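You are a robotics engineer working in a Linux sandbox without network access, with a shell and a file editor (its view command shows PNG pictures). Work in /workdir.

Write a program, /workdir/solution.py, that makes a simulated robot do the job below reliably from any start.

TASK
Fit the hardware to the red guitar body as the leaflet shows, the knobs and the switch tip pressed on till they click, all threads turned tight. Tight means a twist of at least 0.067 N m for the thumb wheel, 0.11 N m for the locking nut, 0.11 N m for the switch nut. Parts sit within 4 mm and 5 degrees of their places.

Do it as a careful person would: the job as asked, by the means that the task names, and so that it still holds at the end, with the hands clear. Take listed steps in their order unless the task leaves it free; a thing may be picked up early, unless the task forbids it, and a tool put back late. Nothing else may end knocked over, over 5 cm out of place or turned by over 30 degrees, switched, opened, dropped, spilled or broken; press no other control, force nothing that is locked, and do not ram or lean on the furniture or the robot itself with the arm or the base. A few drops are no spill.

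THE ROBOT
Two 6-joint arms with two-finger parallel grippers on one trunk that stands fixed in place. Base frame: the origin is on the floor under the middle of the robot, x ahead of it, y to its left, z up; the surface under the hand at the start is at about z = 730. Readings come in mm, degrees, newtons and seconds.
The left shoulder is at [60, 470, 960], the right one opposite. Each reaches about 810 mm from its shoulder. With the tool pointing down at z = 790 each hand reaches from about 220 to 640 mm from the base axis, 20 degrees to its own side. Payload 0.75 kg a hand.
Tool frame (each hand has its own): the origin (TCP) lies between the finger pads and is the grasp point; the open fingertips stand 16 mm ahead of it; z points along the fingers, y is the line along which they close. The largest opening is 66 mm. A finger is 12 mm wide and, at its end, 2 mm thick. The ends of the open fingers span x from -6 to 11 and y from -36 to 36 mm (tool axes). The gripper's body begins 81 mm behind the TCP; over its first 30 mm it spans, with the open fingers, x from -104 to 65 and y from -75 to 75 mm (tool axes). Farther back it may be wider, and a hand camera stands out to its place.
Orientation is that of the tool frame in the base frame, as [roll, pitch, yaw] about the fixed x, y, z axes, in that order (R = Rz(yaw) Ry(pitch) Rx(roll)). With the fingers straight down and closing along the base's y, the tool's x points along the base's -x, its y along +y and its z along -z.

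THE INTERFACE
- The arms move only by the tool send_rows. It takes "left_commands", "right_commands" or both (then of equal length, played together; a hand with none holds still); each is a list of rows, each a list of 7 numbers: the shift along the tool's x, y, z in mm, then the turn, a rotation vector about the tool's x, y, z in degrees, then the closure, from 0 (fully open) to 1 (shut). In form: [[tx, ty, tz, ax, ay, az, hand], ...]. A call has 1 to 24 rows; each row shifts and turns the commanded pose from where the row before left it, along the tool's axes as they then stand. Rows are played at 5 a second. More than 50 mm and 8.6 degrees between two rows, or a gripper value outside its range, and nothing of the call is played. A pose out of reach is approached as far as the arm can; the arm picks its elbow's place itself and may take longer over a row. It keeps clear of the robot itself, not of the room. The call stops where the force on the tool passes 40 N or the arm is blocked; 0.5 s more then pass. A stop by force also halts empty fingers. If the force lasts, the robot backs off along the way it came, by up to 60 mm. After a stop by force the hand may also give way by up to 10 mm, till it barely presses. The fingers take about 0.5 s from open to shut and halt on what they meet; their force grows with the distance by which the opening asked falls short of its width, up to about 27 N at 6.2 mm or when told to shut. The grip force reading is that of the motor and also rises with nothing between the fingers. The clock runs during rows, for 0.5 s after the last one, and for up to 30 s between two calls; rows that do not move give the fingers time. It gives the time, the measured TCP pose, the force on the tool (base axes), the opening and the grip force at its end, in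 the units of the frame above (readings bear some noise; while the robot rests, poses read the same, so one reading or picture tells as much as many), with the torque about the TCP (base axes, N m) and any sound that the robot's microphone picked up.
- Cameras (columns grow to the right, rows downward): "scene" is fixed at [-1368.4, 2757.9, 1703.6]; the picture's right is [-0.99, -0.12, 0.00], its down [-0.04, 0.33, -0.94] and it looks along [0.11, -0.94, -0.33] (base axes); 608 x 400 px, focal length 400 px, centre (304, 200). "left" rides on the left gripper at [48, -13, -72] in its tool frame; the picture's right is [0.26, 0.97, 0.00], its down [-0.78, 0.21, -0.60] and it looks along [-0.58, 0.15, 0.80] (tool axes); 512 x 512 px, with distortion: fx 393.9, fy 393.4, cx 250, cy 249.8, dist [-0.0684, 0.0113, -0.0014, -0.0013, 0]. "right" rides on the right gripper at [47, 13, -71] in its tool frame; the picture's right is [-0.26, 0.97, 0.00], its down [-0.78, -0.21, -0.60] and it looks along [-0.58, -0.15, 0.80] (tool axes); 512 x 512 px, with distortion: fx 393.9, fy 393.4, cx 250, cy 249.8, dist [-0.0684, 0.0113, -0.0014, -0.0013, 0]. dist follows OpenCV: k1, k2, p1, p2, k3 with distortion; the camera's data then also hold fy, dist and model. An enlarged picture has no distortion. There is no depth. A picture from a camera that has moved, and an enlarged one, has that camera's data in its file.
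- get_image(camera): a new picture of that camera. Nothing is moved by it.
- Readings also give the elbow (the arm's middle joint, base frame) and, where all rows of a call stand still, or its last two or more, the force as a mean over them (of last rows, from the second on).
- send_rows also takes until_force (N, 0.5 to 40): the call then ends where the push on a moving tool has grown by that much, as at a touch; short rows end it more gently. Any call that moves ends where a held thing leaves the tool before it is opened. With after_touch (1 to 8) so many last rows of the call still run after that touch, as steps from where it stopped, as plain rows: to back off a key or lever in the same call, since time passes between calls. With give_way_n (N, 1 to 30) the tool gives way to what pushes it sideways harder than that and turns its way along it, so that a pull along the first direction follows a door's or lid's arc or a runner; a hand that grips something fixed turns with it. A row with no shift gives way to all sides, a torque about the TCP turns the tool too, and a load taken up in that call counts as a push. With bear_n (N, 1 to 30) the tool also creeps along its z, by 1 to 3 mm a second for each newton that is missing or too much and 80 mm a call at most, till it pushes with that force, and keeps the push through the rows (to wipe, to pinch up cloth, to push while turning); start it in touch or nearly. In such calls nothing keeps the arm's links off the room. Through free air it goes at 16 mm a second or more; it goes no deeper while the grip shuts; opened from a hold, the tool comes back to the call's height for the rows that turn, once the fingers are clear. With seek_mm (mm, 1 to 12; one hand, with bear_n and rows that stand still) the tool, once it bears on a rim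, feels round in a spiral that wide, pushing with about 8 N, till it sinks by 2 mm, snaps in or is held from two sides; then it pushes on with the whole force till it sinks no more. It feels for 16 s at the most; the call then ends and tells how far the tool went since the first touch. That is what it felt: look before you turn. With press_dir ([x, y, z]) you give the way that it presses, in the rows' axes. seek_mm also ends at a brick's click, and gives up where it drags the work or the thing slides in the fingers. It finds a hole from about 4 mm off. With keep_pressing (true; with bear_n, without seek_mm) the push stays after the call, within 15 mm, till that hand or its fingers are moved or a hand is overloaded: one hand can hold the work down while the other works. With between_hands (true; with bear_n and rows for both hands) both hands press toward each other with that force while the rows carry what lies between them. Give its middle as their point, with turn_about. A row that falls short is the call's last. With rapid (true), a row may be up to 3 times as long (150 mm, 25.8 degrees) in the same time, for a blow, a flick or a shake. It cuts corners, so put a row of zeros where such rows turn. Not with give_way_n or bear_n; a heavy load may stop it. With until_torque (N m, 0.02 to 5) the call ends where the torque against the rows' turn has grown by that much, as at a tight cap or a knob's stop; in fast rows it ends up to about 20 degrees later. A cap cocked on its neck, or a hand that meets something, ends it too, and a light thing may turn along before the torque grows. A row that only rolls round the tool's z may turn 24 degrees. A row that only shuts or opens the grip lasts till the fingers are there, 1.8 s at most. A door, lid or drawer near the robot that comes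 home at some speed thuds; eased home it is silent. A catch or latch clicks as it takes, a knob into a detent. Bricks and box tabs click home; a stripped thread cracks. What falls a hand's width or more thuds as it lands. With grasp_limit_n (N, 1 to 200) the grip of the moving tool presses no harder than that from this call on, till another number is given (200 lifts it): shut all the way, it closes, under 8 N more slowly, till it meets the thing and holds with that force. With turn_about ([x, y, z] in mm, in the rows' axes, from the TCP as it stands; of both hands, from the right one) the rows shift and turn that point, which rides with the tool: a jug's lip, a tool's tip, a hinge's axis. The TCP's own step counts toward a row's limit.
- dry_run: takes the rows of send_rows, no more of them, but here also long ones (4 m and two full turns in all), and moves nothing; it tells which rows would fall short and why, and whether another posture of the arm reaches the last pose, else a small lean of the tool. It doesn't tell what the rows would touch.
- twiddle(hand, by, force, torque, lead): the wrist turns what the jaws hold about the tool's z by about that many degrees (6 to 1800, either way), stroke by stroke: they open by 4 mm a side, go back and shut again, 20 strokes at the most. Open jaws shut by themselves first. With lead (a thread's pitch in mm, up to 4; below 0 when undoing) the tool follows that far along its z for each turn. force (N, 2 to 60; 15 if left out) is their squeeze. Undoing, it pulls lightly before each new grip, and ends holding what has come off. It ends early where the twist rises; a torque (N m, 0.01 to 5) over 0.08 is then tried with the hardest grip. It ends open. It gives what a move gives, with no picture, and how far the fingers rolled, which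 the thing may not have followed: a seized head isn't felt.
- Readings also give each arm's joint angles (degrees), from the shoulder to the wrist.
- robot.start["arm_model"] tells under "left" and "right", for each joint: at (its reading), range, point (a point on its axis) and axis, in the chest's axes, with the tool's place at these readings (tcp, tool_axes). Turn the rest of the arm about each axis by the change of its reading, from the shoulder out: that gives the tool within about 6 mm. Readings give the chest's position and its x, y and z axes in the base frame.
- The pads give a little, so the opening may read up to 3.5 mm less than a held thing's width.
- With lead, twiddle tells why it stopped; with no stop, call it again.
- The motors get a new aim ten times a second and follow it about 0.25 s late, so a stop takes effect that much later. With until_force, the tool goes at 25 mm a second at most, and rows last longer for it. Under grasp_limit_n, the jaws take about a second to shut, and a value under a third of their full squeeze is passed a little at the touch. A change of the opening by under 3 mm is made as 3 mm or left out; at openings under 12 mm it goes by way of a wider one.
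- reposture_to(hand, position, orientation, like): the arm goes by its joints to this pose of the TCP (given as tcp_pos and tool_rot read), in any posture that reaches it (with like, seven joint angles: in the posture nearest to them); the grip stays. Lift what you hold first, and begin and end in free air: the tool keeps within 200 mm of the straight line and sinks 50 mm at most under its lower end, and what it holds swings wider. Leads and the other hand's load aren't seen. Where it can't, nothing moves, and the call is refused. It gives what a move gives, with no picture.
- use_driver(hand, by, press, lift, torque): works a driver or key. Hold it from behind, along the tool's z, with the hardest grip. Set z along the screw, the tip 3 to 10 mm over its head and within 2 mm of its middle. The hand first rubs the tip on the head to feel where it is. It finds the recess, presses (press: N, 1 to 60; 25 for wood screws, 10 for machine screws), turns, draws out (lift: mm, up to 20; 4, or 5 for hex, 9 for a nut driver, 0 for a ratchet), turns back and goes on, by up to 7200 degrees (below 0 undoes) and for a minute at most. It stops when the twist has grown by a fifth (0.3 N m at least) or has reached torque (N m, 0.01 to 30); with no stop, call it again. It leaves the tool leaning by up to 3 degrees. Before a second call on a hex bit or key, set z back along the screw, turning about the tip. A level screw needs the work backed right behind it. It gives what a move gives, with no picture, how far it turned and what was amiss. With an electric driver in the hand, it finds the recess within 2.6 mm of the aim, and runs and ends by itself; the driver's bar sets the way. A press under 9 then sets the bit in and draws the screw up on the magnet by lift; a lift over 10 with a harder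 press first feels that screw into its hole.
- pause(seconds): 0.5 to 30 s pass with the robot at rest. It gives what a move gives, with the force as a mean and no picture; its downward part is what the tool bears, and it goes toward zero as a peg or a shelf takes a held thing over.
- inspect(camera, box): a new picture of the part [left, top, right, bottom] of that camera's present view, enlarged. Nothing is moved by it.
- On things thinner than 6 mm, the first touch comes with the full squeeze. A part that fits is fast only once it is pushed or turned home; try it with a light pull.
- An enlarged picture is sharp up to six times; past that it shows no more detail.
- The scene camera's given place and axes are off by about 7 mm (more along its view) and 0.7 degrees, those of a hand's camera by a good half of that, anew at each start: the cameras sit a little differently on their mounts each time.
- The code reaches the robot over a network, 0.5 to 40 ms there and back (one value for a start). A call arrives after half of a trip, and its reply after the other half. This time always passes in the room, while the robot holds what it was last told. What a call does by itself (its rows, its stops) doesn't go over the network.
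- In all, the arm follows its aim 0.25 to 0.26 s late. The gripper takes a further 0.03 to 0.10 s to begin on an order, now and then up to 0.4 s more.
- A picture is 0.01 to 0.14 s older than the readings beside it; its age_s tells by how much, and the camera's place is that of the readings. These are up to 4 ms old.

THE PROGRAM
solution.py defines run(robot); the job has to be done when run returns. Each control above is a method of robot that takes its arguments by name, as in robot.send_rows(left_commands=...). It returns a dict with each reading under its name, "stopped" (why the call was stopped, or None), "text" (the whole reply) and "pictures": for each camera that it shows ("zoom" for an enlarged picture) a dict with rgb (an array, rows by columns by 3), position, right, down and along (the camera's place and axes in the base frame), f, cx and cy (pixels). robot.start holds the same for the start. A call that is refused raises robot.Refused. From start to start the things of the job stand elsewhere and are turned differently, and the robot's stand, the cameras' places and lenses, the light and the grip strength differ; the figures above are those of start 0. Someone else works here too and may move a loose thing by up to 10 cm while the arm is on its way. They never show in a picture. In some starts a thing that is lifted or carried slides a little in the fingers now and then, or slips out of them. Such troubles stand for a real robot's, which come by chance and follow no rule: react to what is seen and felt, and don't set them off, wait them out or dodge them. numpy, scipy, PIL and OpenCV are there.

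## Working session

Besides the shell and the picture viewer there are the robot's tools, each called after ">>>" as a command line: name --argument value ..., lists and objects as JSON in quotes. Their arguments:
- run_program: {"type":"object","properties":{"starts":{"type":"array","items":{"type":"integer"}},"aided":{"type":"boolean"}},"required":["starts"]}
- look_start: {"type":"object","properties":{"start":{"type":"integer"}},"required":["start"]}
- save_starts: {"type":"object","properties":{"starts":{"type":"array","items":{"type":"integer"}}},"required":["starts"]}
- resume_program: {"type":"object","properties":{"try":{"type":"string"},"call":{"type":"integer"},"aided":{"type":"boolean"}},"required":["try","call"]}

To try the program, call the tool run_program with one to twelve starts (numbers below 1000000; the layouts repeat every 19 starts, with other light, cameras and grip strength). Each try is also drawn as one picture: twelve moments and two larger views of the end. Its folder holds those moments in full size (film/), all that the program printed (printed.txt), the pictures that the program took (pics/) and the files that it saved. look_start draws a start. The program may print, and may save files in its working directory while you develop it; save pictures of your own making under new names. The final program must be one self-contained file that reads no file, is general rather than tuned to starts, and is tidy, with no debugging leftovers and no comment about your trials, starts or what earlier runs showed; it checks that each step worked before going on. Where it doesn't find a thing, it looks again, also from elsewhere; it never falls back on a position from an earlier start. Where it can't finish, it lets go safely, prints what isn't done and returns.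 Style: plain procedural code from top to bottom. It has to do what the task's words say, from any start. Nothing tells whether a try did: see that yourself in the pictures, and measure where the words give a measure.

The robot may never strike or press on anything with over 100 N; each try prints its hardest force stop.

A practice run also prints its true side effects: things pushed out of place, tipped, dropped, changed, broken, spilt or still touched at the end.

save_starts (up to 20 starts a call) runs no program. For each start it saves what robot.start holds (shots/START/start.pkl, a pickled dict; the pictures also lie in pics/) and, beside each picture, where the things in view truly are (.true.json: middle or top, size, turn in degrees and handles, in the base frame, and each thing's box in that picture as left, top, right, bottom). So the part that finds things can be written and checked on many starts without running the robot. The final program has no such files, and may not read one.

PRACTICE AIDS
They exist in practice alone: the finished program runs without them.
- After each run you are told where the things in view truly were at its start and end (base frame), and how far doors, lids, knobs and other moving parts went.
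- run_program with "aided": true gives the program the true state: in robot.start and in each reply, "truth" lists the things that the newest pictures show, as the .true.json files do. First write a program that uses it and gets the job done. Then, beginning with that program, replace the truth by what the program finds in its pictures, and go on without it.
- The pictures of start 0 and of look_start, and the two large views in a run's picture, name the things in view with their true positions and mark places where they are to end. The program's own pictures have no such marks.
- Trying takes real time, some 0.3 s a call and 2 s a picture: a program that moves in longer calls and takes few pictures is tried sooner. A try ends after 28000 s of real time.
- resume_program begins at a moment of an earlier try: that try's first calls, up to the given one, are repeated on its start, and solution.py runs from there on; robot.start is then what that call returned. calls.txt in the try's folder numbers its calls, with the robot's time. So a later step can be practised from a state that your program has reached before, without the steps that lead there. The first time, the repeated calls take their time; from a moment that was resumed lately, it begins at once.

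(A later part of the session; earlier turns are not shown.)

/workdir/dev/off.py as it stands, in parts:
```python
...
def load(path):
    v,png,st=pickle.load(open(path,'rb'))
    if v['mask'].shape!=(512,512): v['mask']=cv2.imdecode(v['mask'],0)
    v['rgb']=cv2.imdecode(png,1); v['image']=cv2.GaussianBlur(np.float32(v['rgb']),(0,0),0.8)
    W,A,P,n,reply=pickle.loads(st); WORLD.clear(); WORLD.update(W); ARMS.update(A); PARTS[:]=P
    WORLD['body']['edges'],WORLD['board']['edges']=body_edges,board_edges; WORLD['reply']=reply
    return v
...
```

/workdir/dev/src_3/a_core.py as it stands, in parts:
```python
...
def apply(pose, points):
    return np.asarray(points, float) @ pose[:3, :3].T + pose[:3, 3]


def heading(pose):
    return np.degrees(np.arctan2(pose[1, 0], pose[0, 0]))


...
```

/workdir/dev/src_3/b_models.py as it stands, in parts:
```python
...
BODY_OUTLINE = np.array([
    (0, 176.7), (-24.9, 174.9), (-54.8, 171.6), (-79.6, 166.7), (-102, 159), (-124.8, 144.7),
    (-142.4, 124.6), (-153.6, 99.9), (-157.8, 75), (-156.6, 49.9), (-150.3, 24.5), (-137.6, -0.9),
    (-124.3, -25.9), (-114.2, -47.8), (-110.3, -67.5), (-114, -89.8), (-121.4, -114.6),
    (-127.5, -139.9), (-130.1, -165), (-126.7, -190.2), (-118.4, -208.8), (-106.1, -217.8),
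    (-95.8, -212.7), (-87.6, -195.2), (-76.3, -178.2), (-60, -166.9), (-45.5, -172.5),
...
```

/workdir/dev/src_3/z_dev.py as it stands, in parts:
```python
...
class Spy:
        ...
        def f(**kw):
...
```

```bash
cd /workdir/dev; for r in 050_start12 050_start0 053_start12 054_start45 054_start53; do echo $r; sed -n '/^= survey body body ->/,$p' ../runs/$r/dev.txt | sed '/^= find_again/q' | grep -v "^    f" | sed -n '/settle/,$p' | cut -c1-75 | head -8; done
```

```text
050_start12
050_start0
053_start12
      settle 1.5 True 4 [ 0.24  0.03  0.05 -0.83 -1.62  1.14] [533. -25. 80
#46 90s   r [533.7, -27.2, 791.4] F[3.8, 4.4, -2.9] Mz0.0 o0.0/25.8  
#47 91s   r [525.0, -28.2, 788.3] F[-0.1, -0.7, -3.4] Mz0.05 o0.0/26.4  
#48 94s   r [498.0, -6.3, 798.8] F[-3.6, -13.7, 8.3] Mz0.15 o0.0/25.6  
#49 95s   r [478.5, -6.3, 798.0] F[11.3, 9.5, 7.8] Mz0.03 o0.0/25.8  
#50 96s   r [463.8, -13.1, 797.5] F[10.3, 10.2, 9.7] Mz-0.01 o0.0/25.1  
#51 97s   r [451.2, -22.4, 797.1] F[11.3, 10.6, 12.0] Mz-0.04 o0.0/25.7  
#52 98s   r [439.5, -30.7, 795.9] F[9.6, 8.8, 13.7] Mz0.03 o0.0/26.1  
054_start45
      settle 1.5 True 1 [-0.06 -0.2   0.22 -0.47 -0.47  1.02] [532. -31. 80
#43 85s   r [531.0, -28.8, 789.6] F[10.6, 11.3, -3.2] Mz-0.06 o0.0/16.0  
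#44 86s   r [525.2, -29.4, 795.5] F[-4.2, -4.8, -0.1] Mz0.04 o0.0/17.0  
#45 89s   r [498.9, -11.2, 798.3] F[-2.8, -11.4, 6.2] Mz0.04 o0.0/16.9  
#46 90s   r [477.8, -7.9, 798.7] F[0.6, -2.9, 9.0] Mz0.0 o0.0/16.5  
#47 91s   r [463.6, -13.6, 798.5] F[11.1, 10.2, 10.5] Mz0.01 o0.0/16.6  
#48 92s   r [451.5, -20.4, 798.6] F[11.3, 10.1, 12.7] Mz0.0 o0.0/16.4  
#49 93s   r [439.1, -27.5, 798.4] F[11.1, 8.5, 14.0] Mz0.02 o0.0/15.9  
054_start53
      settle 1.5 True 1 [ 0.   -0.02 -0.08  0.65  0.32 -0.89] [529. -32. 80
#43 86s   r [529.0, -23.3, 795.0] F[12.1, 12.5, -3.1] Mz-0.01 o0.0/23.6  
#44 87s   r [522.9, -27.6, 787.1] F[12.1, 12.7, -4.5] Mz0.03 o0.0/23.4  
#45 90s   r [481.7, 5.6, 798.4] F[-6.4, -12.2, 2.7] Mz0.07 o0.0/23.6  
#46 91s   r [471.8, 1.3, 798.3] F[10.1, 10.7, 7.3] Mz-0.01 o0.0/24.2  
#47 92s   r [460.7, -11.3, 798.0] F[6.1, 7.9, 5.7] Mz0.03 o0.0/23.6  
#48 93s   r [453.9, -20.0, 797.9] F[9.0, 8.6, 10.3] Mz0.0 o0.0/24.2  
#49 94s   r [444.3, -27.7, 797.2] F[5.5, 4.6, 13.5] Mz-0.01 o0.0/23.8  
```

```bash
cd /workdir/dev; cat > t28.py <<'EOF'
import sys,glob,re
for d in sorted(sum([glob.glob('../runs/%s*'%a) for a in sys.argv[1:]],[])):
    L=open(d+'/dev.txt').read().split('= survey body body ->')[1].split('= draw_body_near')[0].split('= find_again')
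    for k,seg in enumerate(L[:int(__import__('os').environ.get('N',1))]):
        rows=[(int(m[0]),[float(x) for x in m[1].split(',')],[float(x) for x in m[2].split(',')]) for m in re.findall(r'[#!](\d+) \d+s +r \[(.*?)\] F\[(.*?)\] Mz\S+ o0\.',seg)]
        if not rows: continue
        x0=rows[0][1][0]
        i=next((i for i,r in enumerate(rows) if r[1][0]<x0-9.5),len(rows))
        print(d[8:],k,' '.join('%.0f,%.0f,%.0f(%.0f,%.0f)'%(r[1][0],r[1][1],r[1][2],r[2][0],r[2][2]) for r in rows[max(i-2,0):i+3]))
EOF
python3 t28.py 050 053 054
```

```text
050_start0 0 534,-29,786(0,3) 530,-32,783(-5,2) 526,-36,784(9,4) 509,-40,784(28,2) 488,-44,783(27,2)
050_start1 0 526,-30,784(-10,2) 523,-32,784(8,3) 507,-35,784(27,1) 487,-39,786(24,-2) 469,-40,785(24,-2)
050_start10 0 530,-38,781(6,-2) 526,-41,784(7,4) 510,-43,784(29,2) 486,-46,785(18,-4) 469,-46,788(25,1)
050_start11 0 525,-27,786(-10,1) 523,-29,785(12,3) 508,-31,787(24,0) 488,-36,787(26,1) 470,-39,786(26,-0)
050_start12 0 527,-30,786(-6,2) 524,-31,787(11,4) 508,-34,786(26,0) 489,-38,786(26,1) 470,-40,785(26,1)
050_start14 0 523,-28,787(-9,3) 521,-28,787(5,3) 507,-30,787(27,2) 490,-32,786(26,-0) 472,-33,786(24,4)
050_start15 0 528,-26,788(-3,3) 523,-27,786(4,0) 520,-28,788(5,3) 507,-30,789(25,2) 488,-33,789(25,3)
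050_start17 0 528,-34,784(-8,2) 526,-36,785(11,3) 510,-40,787(27,2) 489,-43,787(26,4) 472,-46,786(26,1)
050_start18 0 533,-40,780(2,5) 527,-42,781(6,4) 510,-44,782(28,3) 488,-47,783(24,4) 470,-47,783(25,2)
050_start2 0 525,-25,787(-8,1) 522,-27,787(7,2) 506,-30,786(26,4) 487,-34,785(27,0) 468,-37,786(26,2)
050_start3 0 525,-29,783(6,2) 522,-31,785(8,4) 506,-33,784(24,3) 485,-37,784(23,3) 468,-38,785(24,1)
050_start6 0 528,-26,785(-1,3) 524,-31,787(7,3) 508,-34,786(26,3) 488,-38,785(28,3) 466,-42,784(23,-4)
053_start12 0 534,-27,791(4,-3) 525,-28,788(-0,-3) 498,-6,799(-4,8) 478,-6,798(11,8) 464,-13,798(10,10)
053_start14 0 522,-25,788(13,-4) 515,-24,794(0,-1) 504,-26,795(25,3) 489,-28,797(25,2) 474,-29,798(28,2)
053_start18 0 538,-38,793(6,-1) 529,-39,791(-11,1) 522,-35,792(4,4) 513,-43,794(27,4) 497,-48,794(28,6)
053_start19 0 530,-31,790(5,-2) 523,-32,792(5,4) 512,-39,795(23,5) 497,-49,795(26,5) 480,-51,794(28,3)
053_start20 0 531,-28,803(14,-4) 533,-25,797(8,-1) 525,-28,792(-4,0) 520,-29,791(3,3) 508,-32,793(28,2)
053_start23 0 532,-25,792(10,-2) 525,-27,789(10,-3) 501,-12,797(-5,7) 482,-11,797(12,8) 465,-14,796(12,10)
053_start24 0 525,-29,783(16,-3) 520,-30,789(2,2) 506,-32,789(18,-4) 486,-35,789(21,1) 469,-37,789(27,1)
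053_start26 0 534,-27,802(8,-1) 525,-29,798(-9,2) 518,-26,797(11,3) 511,-34,797(26,3) 495,-40,797(18,2)
053_start27 0 531,-23,792(1,-0) 526,-26,785(14,-2) 520,-30,790(5,2) 506,-32,790(26,0) 488,-36,790(26,-1)
053_start28 0 529,-26,784(10,-3) 524,-28,789(-3,-2) 495,-6,797(-5,4) 479,-8,797(10,6) 466,-16,796(8,9)
053_start32 0 531,-18,799(5,0) 524,-22,787(15,-4) 519,-24,793(4,1) 506,-27,793(19,3) 487,-29,793(21,2)
053_start35 0 526,-17,788(11,-4) 522,-19,791(11,-4) 473,13,799(-8,2) 466,2,798(5,5) 458,-16,796(8,6)
054_start12 0 532,-25,790(6,-3) 527,-27,785(12,-5) 519,-29,793(3,-0) 507,-31,793(24,2) 489,-35,793(26,2)
054_start19 0 536,-29,792(8,-2) 530,-34,783(10,-5) 524,-36,790(6,-0) 508,-38,790(17,2) 489,-41,790(26,1)
054_start20 0 531,-27,786(11,-3) 525,-32,783(1,-4) 519,-31,790(9,-1) 506,-33,790(26,2) 487,-36,792(25,0)
054_start23 0 531,-27,805(12,-2) 533,-25,797(9,0) 524,-29,788(-5,0) 520,-29,792(8,2) 506,-32,793(25,3)
054_start27 0 531,-26,785(11,-2) 526,-28,785(11,-4) 498,-7,798(-8,9) 478,-6,797(8,8) 462,-14,796(11,10)
054_start41 0 532,-27,796(5,0) 523,-28,791(-9,-0) 519,-26,792(6,2) 507,-30,794(24,3) 491,-37,794(25,4)
054_start43 0 531,-26,794(9,-1) 524,-27,784(15,-3) 519,-29,790(3,-0) 506,-32,790(26,2) 486,-35,790(22,3)
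054_start45 0 531,-29,790(11,-3) 525,-29,796(-4,-0) 499,-11,798(-3,6) 478,-8,799(1,9) 464,-14,798(11,10)
054_start49 0 531,-23,794(9,-2) 523,-27,790(-2,-2) 502,-9,796(-5,8) 481,-8,796(12,7) 464,-14,795(11,10)
054_start53 0 529,-23,795(12,-3) 523,-28,787(12,-4) 482,6,798(-6,3) 472,1,798(10,7) 461,-11,798(6,6)
054_start55 0 533,-31,803(10,-1) 534,-29,793(6,-0) 526,-30,789(-5,0) 523,-33,791(14,4) 509,-36,793(25,3)
054_start56 0 538,-35,795(8,-0) 529,-41,782(15,-2) 524,-42,787(2,2) 510,-43,788(26,-1) 490,-44,789(27,-1)
```

```bash
cd /workdir/dev; grep -v "^    f" ../runs/054_start20/dev.txt | sed -n '/checkpoint i15/,/checkpoint i16/p' | cut -c1-150 | sed -n '14,140p' | grep -v "in tool\|^  T"; tail -8 ../runs/054_start20/dev.txt | cut -c1-150
```

```text
= pick right tone knob -> True calls 1062-1072 t=1580 cpu 0.6
#1073 1586s   r [211.3, 20.8, 868.6] F[0.4, 2.8, 2.8] Mz-0.04 o24.5/32.9  
#1074 1587s   r [211.4, 20.4, 867.2] F[0.3, 1.2, 2.8] Mz-0.02 o24.5/32.8  
#1076 1589s   r [206.8, 29.7, 837.3] F[-0.1, 2.1, 2.3] Mz0.05 o24.5/33.2  
#1078 1592s   r [206.3, 29.8, 816.1] F[-0.3, 1.8, 2.2] Mz-0.06 o24.5/33.1  
#1079 1594s   r [207.3, 30.0, 811.2] F[-0.1, 2.3, 2.5] Mz0.01 o24.5/33.2  
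      settle 0.6 True 1 [ 0.31 -0.02  0.06 -0.48 -0.21  0.31] [206.  31. 811.] 523
       over [ 0.39 -0.43 18.7 ] [ 0.06  0.3  57.3 ]
#1080 1595s   r [207.4, 30.3, 809.4] F[0.7, 2.0, 2.4] Mz0.01 o24.5/33.0  
#1081 1596s   r [207.2, 29.7, 806.3] F[-0.1, 2.1, 2.3] Mz0.01 o24.5/32.7  
#1082 1597s   r [207.3, 30.0, 804.8] F[0.3, 0.5, 2.3] Mz0.0 o24.5/32.7  
#1083 1598s   r [207.2, 29.8, 801.7] F[-0.2, -0.4, 2.5] Mz0.02 o24.5/32.6  
#1084 1598s   r [207.2, 29.5, 799.2] F[0.0, -0.9, 3.5] Mz0.0 o24.5/32.8  
#1085 1599s   r [207.2, 29.7, 796.7] F[0.5, 1.6, 3.1] Mz-0.04 o24.5/32.7  
#1086 1600s   r [207.3, 29.8, 796.5] F[-1.2, -3.0, 7.9] Mz0.0 o24.5/32.6  
#1087 1601s   r [207.6, 30.5, 796.3] F[-0.9, -1.8, 10.7] Mz-0.01 o24.5/32.8  
       down [0.53 0.2  3.85] [ 0.08  0.08 57.3 ]
#1089 1602s   r [207.6, 30.4, 796.2] F[2.1, 5.6, 12.4] Mz0.03 o24.5/31.9  
#1090 1603s   r [207.6, 30.4, 796.2] F[-3.3, -9.2, 11.5] Mz0.03 o24.5/33.0  
!1091 1604s   r [207.6, 30.4, 796.2] F[0.4, -0.2, 13.9] Mz-0.01 o24.5/33.2  {'right hand out of reach, approached as far as the arm can': "row 1 (row 
#1092 1606s   r [206.3, 28.6, 803.3] F[3.1, 11.3, -8.9] Mz-0.05 o24.5/32.5  
#1093 1609s   r [207.7, 25.0, 837.2] F[0.2, 0.8, 1.9] Mz0.01 o24.5/33.0  
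#1095 1611s   r [205.9, 29.0, 816.0] F[0.5, 2.0, 2.6] Mz-0.05 o24.5/33.1  
#1096 1613s   r [206.8, 29.4, 811.5] F[0.4, 2.4, 3.1] Mz0.01 o24.5/33.3  
      settle 0.6 True 1 [-0.12 -0.07  0.06 -0.37  0.3   0.38] [206.  30. 812.] 522
       over [ 0.48  0.22 18.62] [-0.1  -0.09 57.3 ]
#1097 1614s   r [206.7, 29.4, 808.4] F[-0.1, 1.6, 2.9] Mz0.03 o24.5/32.5  
#1098 1615s   r [206.8, 29.2, 806.8] F[0.8, 1.8, 2.5] Mz0.02 o24.5/33.0  
#1099 1616s   r [206.3, 28.5, 804.3] F[0.4, 0.1, 2.3] Mz0.02 o24.5/33.4  
#1100 1617s   r [206.5, 28.5, 801.6] F[1.0, 1.6, 2.5] Mz0.02 o24.5/33.0  
#1101 1618s   r [206.4, 28.9, 799.2] F[0.1, 0.7, 2.5] Mz0.01 o24.5/32.6  
#1102 1619s   r [206.5, 28.8, 796.9] F[-0.5, 2.1, 3.4] Mz0.0 o24.5/32.7  
#1103 1620s   r [206.6, 29.1, 796.7] F[0.3, -1.8, 7.4] Mz-0.02 o24.5/32.4  
#1104 1621s   r [206.7, 29.2, 796.6] F[-0.2, -3.2, 10.8] Mz-0.05 o24.5/32.6  
       down [0.05 0.26 3.78] [-0.05 -0.22 57.3 ]
#1106 1622s   r [206.8, 29.2, 796.5] F[1.0, 4.3, 14.1] Mz0.0 o24.5/32.1  
#1107 1622s   r [206.8, 29.2, 796.5] F[0.3, 0.5, 13.5] Mz-0.05 o24.5/32.4  
!1108 1623s   r [206.8, 29.1, 796.5] F[-1.8, -6.1, 11.2] Mz0.0 o24.5/33.2  {'right hand out of reach, approached as far as the arm can': "row 1 (row 1
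#1109 1625s   r [206.1, 27.3, 808.3] F[2.4, 8.8, -4.5] Mz0.05 o24.5/33.3  
#1110 1628s   r [205.8, 26.7, 836.1] F[-0.3, 2.1, 2.7] Mz-0.02 o24.5/32.8  
#1112 1630s   r [205.9, 29.9, 815.3] F[0.8, 2.2, 3.6] Mz-0.01 o24.5/32.7  
#1113 1632s   r [205.2, 29.9, 811.3] F[1.6, 2.4, 2.4] Mz-0.04 o24.5/33.0  
#1114 1634s   r [207.9, 29.4, 812.1] F[1.6, 1.6, 2.5] Mz0.0 o24.5/32.7  
#1115 1636s   r [205.2, 30.2, 811.3] F[-0.8, 2.8, 2.4] Mz-0.02 o24.5/32.9  
#1116 1639s   r [205.6, 30.2, 812.6] F[-0.5, 1.9, 2.5] Mz0.02 o24.5/32.7  
#1117 1641s   r [204.6, 29.2, 811.6] F[-0.6, 1.8, 2.6] Mz-0.07 o24.5/32.8  
#1118 1643s   r [207.4, 30.4, 812.6] F[0.5, 1.8, 2.7] Mz0.02 o24.5/32.7  
      settle 0.6 True 6 [-0.15  0.06 -0.04 -0.89  0.56 -0.83] [206.  31. 812.] 522
       over [ 1.46  1.1  19.85] [ 0.02 -0.16 57.3 ]
#1119 1644s   r [207.5, 30.0, 809.6] F[-0.3, 0.5, 3.2] Mz0.02 o24.5/32.7  
#1120 1645s   r [207.4, 30.3, 808.3] F[0.4, 3.1, 8.8] Mz0.02 o24.5/32.5  
       down [ 1.36  1.05 15.56] [ 0.02 -0.16 57.3 ]
#1121 1647s   r [207.0, 28.7, 831.2] F[0.0, 0.7, -4.5] Mz-0.03 o24.5/32.8  
#1122 1649s   r [205.8, 29.9, 838.8] F[-0.1, 1.6, 2.4] Mz-0.02 o24.5/32.7  
#1124 1652s   r [207.0, 28.8, 816.1] F[-0.4, -0.6, 2.3] Mz-0.05 o24.5/33.1  
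#1125 1654s   r [207.2, 29.6, 812.0] F[0.5, 2.1, 3.1] Mz0.05 o24.5/32.8  
#1126 1656s   r [205.3, 27.3, 811.7] F[0.1, -0.9, 2.0] Mz-0.05 o24.5/32.5  
#1127 1658s   r [206.4, 28.3, 813.0] F[1.1, 3.0, 2.5] Mz0.0 o24.5/32.5  
#1128 1660s   r [206.8, 28.3, 811.5] F[0.5, 2.0, 3.3] Mz-0.02 o24.5/32.6  
      settle 0.6 True 4 [ 0.07 -0.14  0.26 -0.78  0.19 -0.07] [205.  29. 811.] 520
       over [ 0.36 -0.82 19.08] [-0.12  0.1  57.3 ]
#1129 1661s   r [206.6, 27.6, 809.4] F[0.1, 1.7, 2.0] Mz-0.02 o24.5/33.3  
#1130 1662s   r [206.8, 27.4, 808.2] F[0.7, 1.0, 9.0] Mz-0.02 o24.5/33.1  
#1131 1663s   r [206.5, 28.3, 805.2] F[1.2, 2.6, 2.7] Mz-0.04 o24.5/32.7  
#1132 1664s   r [206.5, 28.2, 802.5] F[0.4, 3.8, 3.4] Mz-0.06 o24.5/33.8  
#1133 1665s   r [206.3, 28.3, 800.3] F[0.8, 2.9, 3.1] Mz-0.04 o24.5/32.6  
#1134 1666s   r [206.6, 28.2, 798.3] F[1.5, 2.9, 3.0] Mz-0.01 o24.5/32.7  
#1135 1667s   r [206.5, 28.4, 796.5] F[0.9, 1.4, 4.2] Mz-0.03 o24.5/32.7  
#1136 1668s   r [206.6, 28.6, 796.3] F[0.6, 1.8, 7.5] Mz-0.06 o24.5/32.7  
#1137 1669s   r [206.7, 28.9, 796.2] F[0.0, -1.0, 10.3] Mz0.02 o24.5/33.0  
       down [0.25 0.07 3.83] [-0.35 -0.24 57.3 ]
#1139 1670s   r [206.8, 29.1, 796.3] F[-0.1, -2.3, 10.8] Mz-0.04 o24.5/32.6  
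!1140 1670s   r [206.8, 29.2, 796.3] F[-0.6, -2.5, 10.3] Mz-0.04 o24.5/32.9  {'right hand out of reach, approached as far as the arm can': "row 1 (row
= seat right tone knob -> True calls 1072-1140 t=1670 cpu 2.5
#1141 1671s   r [206.8, 29.2, 796.3] F[-1.0, -3.4, 11.2] Mz-0.03 o24.5/32.9  
#1142 1672s  {'grasp_limit_n': 200} r [206.3, 27.2, 789.8] F[0.3, -0.1, 1.8] Mz0.01 o38.4/0.2  
#1143 1675s   r [203.9, 21.8, 817.2] F[0.2, 0.8, -4.7] Mz0.03 o38.4/0.0  
#1144 1677s   r [209.2, 30.2, 825.3] F[1.1, 2.6, 2.7] Mz-0.01 o0.0/23.1  
#1145 1679s   r [205.8, 29.7, 814.1] F[1.2, 2.3, 2.1] Mz0.04 o0.0/23.2  
#1146 1681s   r [206.5, 29.1, 813.3] F[0.2, 1.5, 2.8] Mz-0.01 o0.0/23.6  
      settle 0.8 True 2 [ 0.06 -0.13  0.19  0.16  0.12 -0.01] [206.  30. 813.] 524
#1147 1682s   r [206.4, 28.7, 811.1] F[-0.3, 0.4, 2.3] Mz0.01 o0.0/23.4  
#1148 1683s   r [206.5, 28.8, 809.1] F[0.9, 2.5, 4.7] Mz-0.01 o0.0/23.4  
#1149 1684s   r [206.6, 29.0, 809.0] F[-0.7, 0.8, 8.7] Mz0.01 o0.0/23.1  
#1150 1685s   r [206.7, 29.1, 808.9] F[-0.5, -2.2, 11.3] Mz0.02 o0.0/23.8  
#1151 1686s   r [206.7, 29.0, 808.8] F[1.2, 5.7, 13.1] Mz0.03 o0.0/23.5  
#1152 1686s   r [206.8, 29.0, 808.8] F[-2.5, -7.6, 11.0] Mz0.02 o0.0/23.0  
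#1153 1687s   r [206.8, 29.0, 808.7] F[0.3, 1.0, 15.3] Mz-0.03 o0.0/23.4  
!1154 1688s   r [206.7, 28.7, 807.8] F[-0.3, -2.8, 20.0] Mz-0.01 o0.0/23.0  {'heard': 'snap'}
#1155 1689s   r [206.2, 28.0, 808.1] F[0.1, -0.8, -0.6] Mz-0.01 o0.0/23.2  
#1156 1691s   r [205.1, 26.6, 846.3] F[-0.4, -0.6, -4.9] Mz0.01 o0.0/22.9  
= press_from_above right tone knob -> None calls 1143-1156 t=1691 cpu 0.2
= fasten right tone knob -> True calls 1140-1156 t=1691 cpu 0.2
= install tone knob -> True calls 1062-1156 t=1691 cpu 3.4
== checkpoint i16 1156
!1186 1732s   r [303.3, -186.9, 815.3] F[3.3, 2.5, 8.0] Mz-0.01 o9.4/32.6  {'heard': 'snap'}
= seat right switch tip -> True calls 1167-1186 t=1732 cpu 0.5
#1187 1732s   r [303.2, -186.9, 815.2] F[0.4, 0.7, -3.4] Mz-0.04 o9.4/33.7  
#1188 1733s  {'grasp_limit_n': 200} r [303.2, -186.9, 815.3] F[-0.4, -1.8, -1.5] Mz0.02 o23.5/0.0  
#1189 1736s   r [301.5, -187.7, 860.7] F[-0.4, 0.2, -4.9] Mz0.03 o23.5/0.1  
= fasten right switch tip -> True calls 1186-1189 t=1736 cpu 0.0
= install switch tip -> True calls 1156-1189 t=1736 cpu 0.9
#1190 1739s   r [289.7, -350.9, 931.4] F[1.7, -0.2, 3.4] Mz-0.05 o65.6/0.0  
```

View /workdir/runs/054_start20/film.png

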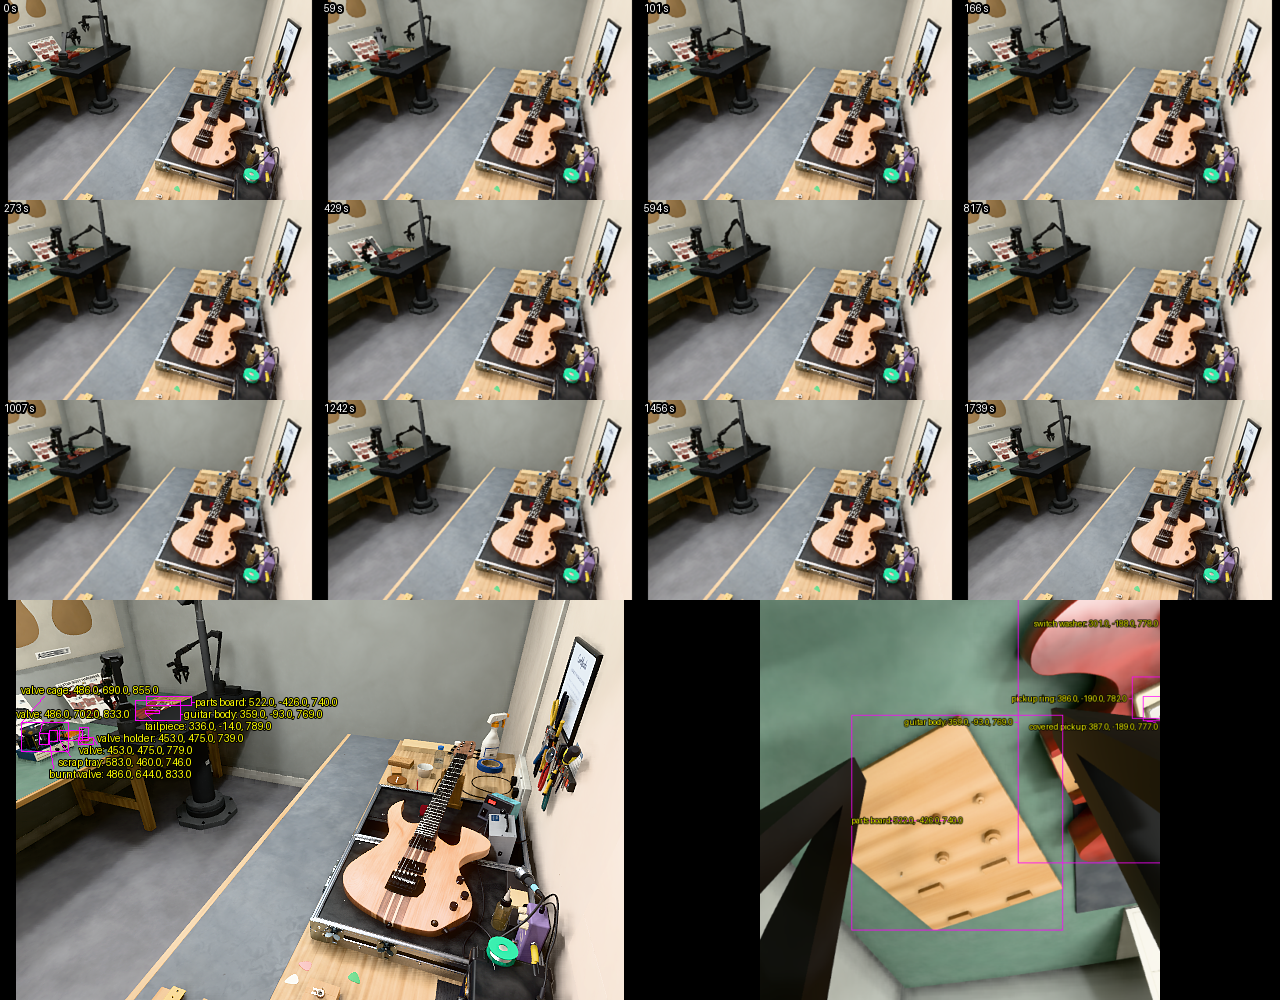

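```bash
cd /workdir/dev; cat > t29.py <<'EOF'
import sys,glob,pickle,numpy as np
exec(open('src/a_core.py').read()+open('src/b_models.py').read())
for d in sorted(sum([glob.glob('../runs/%s*'%a) for a in sys.argv[1:]],[])):
    out=[]
    for i in (0,1,2,4,5,6,8,11,12,16):
        try: W,A,P,n,r=pickle.load(open(d+'/ck_i%d.pkl'%i,'rb'))
        except: break
        T=W['body']['pose']; o=apply(T,np.c_[BODY_OUTLINE,np.zeros(len(BODY_OUTLINE))])
        out.append('%d:%.0f/%.0f'%(i,o[:,0].min(),heading(T)))
    if len(out)==10: print(d[8:].ljust(12),' '.join(out), T[:2,3].round(), o[:,1].min().round())
EOF
python3 t29.py 050 053 054
```

```text
050_start0   0:193/7 1:193/7 2:192/7 4:193/7 5:194/7 6:193/7 8:192/7 11:192/8 12:191/8 16:192/8 [358. -52.] -287.0
050_start1   0:193/9 1:193/9 2:192/9 4:192/9 5:188/10 6:186/10 8:187/10 11:187/10 12:187/10 16:186/10 [355. -56.] -290.0
050_start10  0:193/12 1:192/12 2:190/12 4:190/12 5:188/12 6:188/13 8:188/13 11:187/13 12:188/13 16:188/13 [359. -52.] -288.0
050_start11  0:193/9 1:192/9 2:193/9 4:192/9 5:190/10 6:189/10 8:189/10 11:190/10 12:188/10 16:188/10 [357. -51.] -286.0
050_start12  0:194/10 1:193/10 2:192/10 4:191/10 5:188/11 6:186/11 8:186/11 11:186/12 12:185/11 16:186/11 [356. -54.] -289.0
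050_start14  0:191/12 1:191/12 2:191/12 4:191/12 5:189/13 6:188/13 8:188/13 11:187/13 12:186/13 16:187/13 [359. -53.] -289.0
050_start15  0:193/9 1:193/9 2:193/9 4:193/9 5:193/9 6:190/10 8:191/10 11:190/10 12:190/10 16:190/10 [359. -50.] -284.0
050_start17  0:195/10 1:195/10 2:195/10 4:195/10 5:193/10 6:191/11 8:191/11 11:191/11 12:190/11 16:191/11 [361. -52.] -287.0
050_start18  0:195/9 1:194/9 2:194/9 4:194/9 5:190/9 6:188/10 8:188/10 11:187/10 12:188/10 16:187/10 [356. -54.] -289.0
050_start2   0:190/14 1:190/14 2:190/14 4:190/14 5:188/14 6:188/14 8:187/14 11:186/14 12:186/14 16:187/14 [360. -50.] -287.0
050_start3   0:194/10 1:194/10 2:193/10 4:193/10 5:192/10 6:191/11 8:191/11 11:191/11 12:190/10 16:190/10 [359. -52.] -287.0
050_start6   0:192/11 1:192/11 2:190/11 4:190/11 5:191/11 6:189/12 8:188/12 11:188/12 12:188/12 16:188/12 [359. -54.] -289.0
053_start18  0:194/8 1:193/8 2:193/8 4:193/8 5:191/8 6:189/9 8:190/9 11:190/9 12:188/9 16:188/9 [356. -54.] -288.0
053_start23  0:191/13 1:191/13 2:190/13 4:190/13 5:188/13 6:187/14 8:187/14 11:188/14 12:187/14 16:187/14 [360. -52.] -289.0
053_start24  0:189/12 1:188/12 2:188/12 4:188/12 5:186/12 6:185/13 8:185/13 11:185/13 12:185/13 16:184/13 [356. -51.] -287.0
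053_start26  0:188/15 1:186/16 2:185/16 4:185/16 5:184/16 6:182/16 8:182/16 11:182/16 12:182/16 16:182/16 [357. -53.] -292.0
053_start28  0:190/14 1:190/14 2:190/14 4:190/14 5:188/14 6:186/15 8:185/15 11:185/15 12:185/15 16:185/15 [359. -51.] -289.0
053_start32  0:189/15 1:189/16 2:188/16 4:189/16 5:188/16 6:185/16 8:185/16 11:184/16 12:184/16 16:185/16 [360. -51.] -290.0
053_start35  0:191/10 1:191/10 2:191/10 4:191/10 5:189/10 6:188/10 8:188/10 11:189/10 12:188/10 16:188/10 [357. -50.] -285.0
054_start12  0:193/9 1:190/9 2:190/9 4:190/9 5:189/9 6:179/12 8:180/12 11:180/12 12:179/12 16:179/12 [349. -60.] -295.0
054_start19  0:189/17 1:188/17 2:188/17 4:188/17 5:186/17 6:186/17 8:185/18 11:185/18 12:184/18 16:185/17 [362. -53.] -292.0
054_start20  0:190/13 1:189/13 2:189/13 4:189/12 5:181/14 6:175/16 8:176/16 11:175/16 12:175/16 16:174/16 [349. -59.] -298.0
054_start23  0:187/17 1:188/17 2:187/17 4:187/17 5:183/17 6:181/18 8:181/18 11:180/19 12:180/18 16:180/18 [357. -54.] -294.0
054_start41  0:191/11 1:191/11 2:191/11 4:190/11 5:188/12 6:187/12 8:187/12 11:187/12 12:187/12 16:187/12 [358. -51.] -286.0
054_start43  0:189/11 1:188/11 2:188/11 4:188/11 5:184/12 6:184/12 8:185/12 11:184/12 12:184/12 16:184/12 [355. -51.] -287.0
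054_start55  0:194/11 1:194/11 2:193/11 4:193/11 5:194/11 6:193/11 8:193/11 11:192/11 12:192/11 16:192/11 [362. -52.] -286.0
054_start56  0:191/15 1:191/15 2:191/15 4:190/15 5:189/16 6:186/16 8:186/16 11:186/16 12:186/16 16:185/16 [360. -53.] -292.0
```

```bash
cd /workdir/dev; sed -n '/checkpoint i5 /,/checkpoint i6 /p' ../runs/054_start20/dev.txt | sed -n '/^= seat/,$p' | grep -v "^    f\|^  T" | sed "s/{'until_torque': /{/; s/{'grasp_limit_n': /G/" | cut -c1-100 | head -125
```

```text
= seat right locking nut -> True calls 510-524 t=789 cpu 0.3
#525 791s  {0.1} r [303.1, -21.3, 812.1] F[-0.1, 0.1, 14.2] Mz0.02 o15.5/33.2  
#526 792s  {0.04} r [303.1, -21.3, 812.1] F[0.0, -0.1, 13.4] Mz0.0 o15.5/33.2  
#527 793s   r [302.9, -21.3, 812.1] F[0.4, 1.2, -0.1] Mz-0.01 o15.3/32.6  
#528 794s   r [302.7, -21.6, 812.2] F[0.8, -0.2, -1.2] Mz0.02 o28.2/0.1  
#529 797s   r [302.0, -23.4, 812.1] F[-2.9, -5.6, -0.6] Mz-0.02 o28.2/0.1  
#531 799s   r [301.6, -21.3, 817.9] F[0.9, 2.4, 3.4] Mz-0.01 o28.2/0.1  
      settle 1.1 True 1 [ 0.11 -0.22  0.22 -0.41 -0.42 -0.25] [301. -20. 818.] 512
#532 800s   r [301.1, -22.3, 817.6] F[-1.6, -2.1, 0.4] Mz0.01 o28.2/0.1  
#533 801s  G200} r [300.7, -22.1, 817.6] F[1.7, 2.0, 2.6] Mz-0.05 o16.0/32.9  
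      regrip True 145 [-0.4  -0.78] [ 2.19  0.19 21.54]
#534 806s  {0.1} r [302.8, -23.1, 817.3] F[-2.8, -3.5, 1.1] Mz0.01 o16.0/33.3  
#535 807s  {0.04} r [302.8, -23.1, 817.2] F[1.9, 3.5, 3.8] Mz0.06 o16.0/32.9  
#536 808s   r [302.8, -23.1, 817.3] F[0.0, 0.8, -0.6] Mz0.02 o16.0/32.5  
#537 808s   r [302.8, -23.1, 817.3] F[-0.1, -0.3, -1.0] Mz0.03 o27.9/0.0  
#538 812s   r [302.6, -22.9, 818.3] F[1.0, 2.1, -0.2] Mz0.01 o27.9/0.1  
#540 813s  G200} r [301.3, -22.0, 818.3] F[2.8, 5.4, 0.2] Mz0.0 o16.0/32.5  
      regrip True 444 [-0.7  -0.02] [ 1.11 -0.44 22.95]
#541 817s  {0.1} r [301.4, -23.3, 817.3] F[0.1, 1.1, 1.7] Mz0.04 o16.0/33.0  
#542 818s  {0.04} r [301.3, -23.3, 817.3] F[-0.5, 0.1, -0.3] Mz0.0 o16.0/33.0  
#543 818s   r [301.3, -23.3, 817.3] F[0.4, 0.1, 0.8] Mz0.03 o16.0/32.9  
#544 819s   r [301.3, -23.3, 817.4] F[-0.5, -0.1, -1.1] Mz0.02 o27.9/0.0  
#545 822s   r [301.1, -23.6, 817.6] F[2.0, 3.9, -1.6] Mz0.02 o27.9/0.0  
#547 824s  G200} r [300.1, -23.0, 817.9] F[1.4, 1.3, 0.6] Mz-0.02 o16.0/33.1  
      regrip True 743 [-0.99 -1.21] [ 1.33 -0.22 23.27]
#548 829s  {0.1} r [300.9, -23.8, 817.3] F[-1.0, -2.5, 0.3] Mz0.05 o16.0/32.7  
#549 830s  {0.04} r [300.9, -23.8, 817.3] F[-0.9, -2.5, -0.5] Mz0.07 o16.0/33.2  
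#550 830s   r [301.0, -23.8, 817.3] F[2.9, 4.8, 0.1] Mz0.03 o16.0/32.7  
#551 831s   r [300.9, -23.9, 817.3] F[2.2, 3.8, -0.8] Mz0.02 o27.9/0.0  
#552 835s   r [301.3, -24.3, 817.5] F[1.1, 1.5, -1.1] Mz-0.03 o27.9/0.2  
#554 837s   r [300.2, -23.5, 815.5] F[0.8, 1.3, 2.3] Mz-0.05 o27.9/0.0  
      settle 1.1 True 1 [-0.01  0.07 -0.07 -0.21  0.22 -0.05] [300. -22. 815.] 509
#555 838s   r [299.6, -24.6, 815.3] F[-2.9, -4.9, 1.5] Mz-0.04 o27.9/0.1  
#556 839s  G200} r [299.5, -23.9, 815.2] F[1.4, 2.3, 6.0] Mz-0.02 o15.6/33.0  
      regrip True 1043 [-0.31 -0.58] [ 1.48 -0.25 21.36]
#557 843s  {0.1} r [300.7, -24.9, 814.5] F[-0.4, 0.3, 2.6] Mz-0.02 o15.6/32.8  
#558 844s  {0.04} r [300.6, -24.9, 814.5] F[-0.5, 0.8, 2.8] Mz0.03 o15.6/33.2  
#559 844s   r [300.6, -25.0, 814.6] F[0.2, -0.7, -4.4] Mz0.03 o15.6/33.0  
#560 845s   r [300.5, -25.0, 814.6] F[0.0, 0.7, -1.0] Mz0.01 o27.7/0.0  
#561 849s   r [301.0, -25.3, 814.8] F[1.3, 2.4, -1.1] Mz0.04 o27.7/0.1  
#563 850s  G200} r [299.5, -23.9, 814.9] F[2.2, 5.4, 0.5] Mz0.06 o16.0/32.9  
      regrip True 1342 [-0.41 -0.23] [ 1.05 -0.29 21.78]
#564 854s  {0.1} r [299.9, -25.1, 814.1] F[0.4, -0.6, -0.5] Mz0.02 o16.0/32.8  
#565 854s  {0.04} r [299.9, -25.1, 814.1] F[0.2, 1.1, -0.4] Mz0.08 o16.0/33.0  
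#566 855s   r [299.9, -25.1, 814.1] F[0.4, 2.0, -0.9] Mz0.04 o16.0/32.6  
#567 856s   r [299.9, -25.1, 814.1] F[1.7, 4.8, -0.8] Mz0.02 o28.1/0.0  
#568 860s   r [299.7, -26.1, 814.1] F[-1.5, -2.8, 0.1] Mz-0.05 o28.1/0.0  
#570 861s  G200} r [298.5, -25.2, 814.3] F[-1.3, -1.8, 0.3] Mz0.01 o16.0/33.0  
      regrip True 1642 [-0.65 -0.92] [ 1.69 -0.45 21.9 ]
#571 866s  {0.1} r [299.3, -26.1, 813.5] F[-0.2, 1.1, 1.3] Mz0.04 o16.0/32.5  
#572 866s  {0.04} r [299.3, -26.2, 813.5] F[1.0, 1.0, 0.7] Mz0.03 o16.0/33.3  
#573 867s   r [299.2, -26.2, 813.6] F[-1.0, 0.8, 0.8] Mz-0.04 o16.0/32.9  
#574 868s   r [299.2, -26.2, 813.6] F[0.6, 0.6, -0.9] Mz0.0 o27.9/0.0  
#575 871s   r [299.0, -26.5, 813.7] F[-1.2, 0.0, -1.1] Mz0.02 o27.9/0.0  
#577 872s  G200} r [297.9, -25.7, 813.8] F[-0.2, 1.2, 0.2] Mz0.0 o15.8/32.5  
      regrip True 1941 [-0.71 -0.81] [ 1.55 -0.28 22.12]
#578 874s  {0.1} r [297.9, -24.4, 813.5] F[-0.3, 1.1, 0.0] Mz0.06 o15.8/33.1  
#579 878s  {0.04} r [299.5, -26.6, 813.3] F[1.3, 2.7, 1.0] Mz-0.15 o15.8/32.4 stopped in row 16 (rig
= run_down right locking nut -> True calls 524-579 t=878 cpu 0.6
#580 879s   r [299.5, -26.6, 813.3] F[1.8, 2.9, 1.0] Mz-0.1 o15.8/32.4  
#581 880s   r [299.6, -26.5, 813.3] F[1.6, 2.2, 0.2] Mz-0.03 o27.9/0.2  
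#582 881s   r [300.4, -26.2, 813.2] F[1.8, 2.9, 0.3] Mz0.01 o27.9/0.0  
#584 884s   r [297.8, -23.5, 811.0] F[1.0, 1.8, 3.0] Mz0.03 o27.9/0.1  
      settle 1.1 True 1 [-0.08  0.16 -1.29  0.21  0.48  1.7 ] [297. -22. 813.] 508
#585 884s   r [297.7, -23.7, 810.8] F[-1.2, -1.0, 1.4] Mz0.0 o27.9/0.0  
#586 885s  G200} r [298.0, -23.7, 810.8] F[-1.6, -1.3, 3.0] Mz0.03 o15.8/33.0  
      regrip True 2160 [-0.66 -0.91] [ 2.02 -0.13 19.7 ]
#587 886s  {0.11} r [298.1, -23.9, 810.7] F[0.4, 2.4, 0.2] Mz-0.12 o15.6/32.6 stopped in row 3 (righ
#588 887s   r [298.1, -23.9, 810.7] F[-0.5, 2.3, 0.6] Mz-0.1 o15.6/33.2  
#589 888s   r [298.2, -23.9, 810.7] F[2.0, 1.8, 0.7] Mz-0.02 o27.7/0.0  
#590 889s   r [298.7, -24.0, 810.7] F[0.4, 2.1, 0.1] Mz0.02 o27.7/0.0  
#592 891s   r [298.4, -24.4, 811.2] F[0.4, 1.3, 3.3] Mz-0.01 o27.7/0.1  
      settle 1.1 True 1 [-0.08  0.26 -0.7   0.83 -0.31  1.52] [297. -23. 813.] 508
#593 892s   r [298.2, -24.6, 810.8] F[-2.3, -4.9, 1.6] Mz0.0 o27.7/0.1  
#594 893s  G200} r [298.0, -24.6, 810.7] F[-0.4, 1.5, 5.4] Mz-0.07 o15.8/32.7  
      regrip True 2160 [-0.17 -0.3 ] [ 1.33  0.04 19.59]
#595 895s   r [299.0, -24.5, 810.4] F[2.7, 5.5, 3.3] Mz0.21 o15.8/33.3  
#596 896s   r [299.0, -24.5, 810.4] F[0.2, 1.3, -0.4] Mz-0.07 o15.8/32.6  
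#597 896s   r [299.0, -24.5, 810.4] F[0.5, 2.0, -1.0] Mz0.01 o27.9/0.0  
#598 898s   r [299.3, -24.6, 810.4] F[1.3, 2.0, -0.4] Mz-0.03 o27.9/0.1  
#600 900s   r [298.0, -24.0, 811.8] F[0.5, 2.1, 0.8] Mz0.04 o27.9/0.1  
      settle 1.1 True 1 [ 0.03  0.16 -0.7   0.39 -0.05  0.91] [297. -23. 813.] 508
#601 900s   r [297.9, -24.1, 811.5] F[-0.2, -1.1, 0.6] Mz-0.01 o27.9/0.0  
#602 902s  G200} r [298.0, -24.2, 811.5] F[0.6, 1.8, 5.0] Mz-0.05 o16.0/33.4  
      regrip True 2160 [-0.11 -0.04] [ 1.79  0.23 20.39]
#603 904s   r [299.0, -24.7, 811.4] F[-2.9, -6.6, 0.6] Mz0.15 o15.8/32.4  
#604 904s   r [299.0, -24.6, 811.3] F[-1.4, -1.9, -1.2] Mz0.02 o15.8/33.0  
#605 905s   r [299.0, -24.6, 811.4] F[-0.5, 0.1, -0.5] Mz-0.03 o27.9/0.1  
#606 906s   r [299.1, -24.7, 811.5] F[1.0, 1.0, -0.2] Mz-0.03 o27.9/0.1  
#608 907s  G200} r [298.0, -24.5, 811.3] F[-1.9, -3.8, -0.3] Mz-0.02 o16.0/33.3  
      regrip True 2160 [0.09 0.09] [ 1.38 -0.   20.19]
#609 909s   r [298.6, -25.1, 811.4] F[-0.9, -2.5, -0.4] Mz0.16 o15.8/32.9  
#610 910s   r [298.6, -25.1, 811.4] F[1.2, 2.0, -0.3] Mz-0.01 o15.8/32.6  
#611 911s   r [298.6, -25.1, 811.4] F[0.6, 2.0, -0.1] Mz-0.02 o27.9/0.1  
#612 912s   r [298.5, -25.5, 811.4] F[0.0, 0.9, -0.6] Mz0.0 o27.9/0.1  
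#614 914s   r [297.7, -23.3, 813.0] F[0.9, 2.5, 2.1] Mz-0.08 o27.9/0.1  
      settle 1.1 True 1 [ 0.03 -0.02 -0.08 -0.12  0.3  -0.3 ] [297. -22. 813.] 508
#615 915s   r [297.5, -23.8, 812.8] F[-0.8, -2.5, 1.3] Mz0.02 o27.9/0.0  
#616 916s  G200} r [297.9, -23.9, 812.7] F[-0.9, -1.3, 0.3] Mz-0.02 o15.8/33.3  
      regrip True 2160 [0.   0.11] [ 1.96  0.01 21.59]
#617 918s   r [299.1, -24.3, 812.5] F[-1.4, -3.7, -0.3] Mz0.14 o15.8/32.8  
= pull_tight right locking nut -> True calls 579-617 t=918 cpu 0.4
#618 919s   r [299.1, -24.3, 812.5] F[1.8, 1.9, 0.5] Mz-0.05 o15.8/33.1  
#619 920s  G200} r [299.1, -24.3, 812.5] F[1.9, 1.8, -0.8] Mz0.03 o28.7/0.0  
#620 922s   r [298.4, -25.3, 854.0] F[1.0, 2.1, -4.1] Mz0.05 o28.7/0.0  
= fasten right locking nut -> True calls 524-620 t=922 cpu 1.0
#621 924s   r [283.4, -44.2, 883.8] F[0.9, 1.6, 3.1] Mz0.0 o65.8/0.0  
= in_place right locking nut -> True calls 620-622 t=924 cpu 0.1
= install locking nut -> True calls 499-622 t=924 cpu 1.8
== checkpoint i6 622
```

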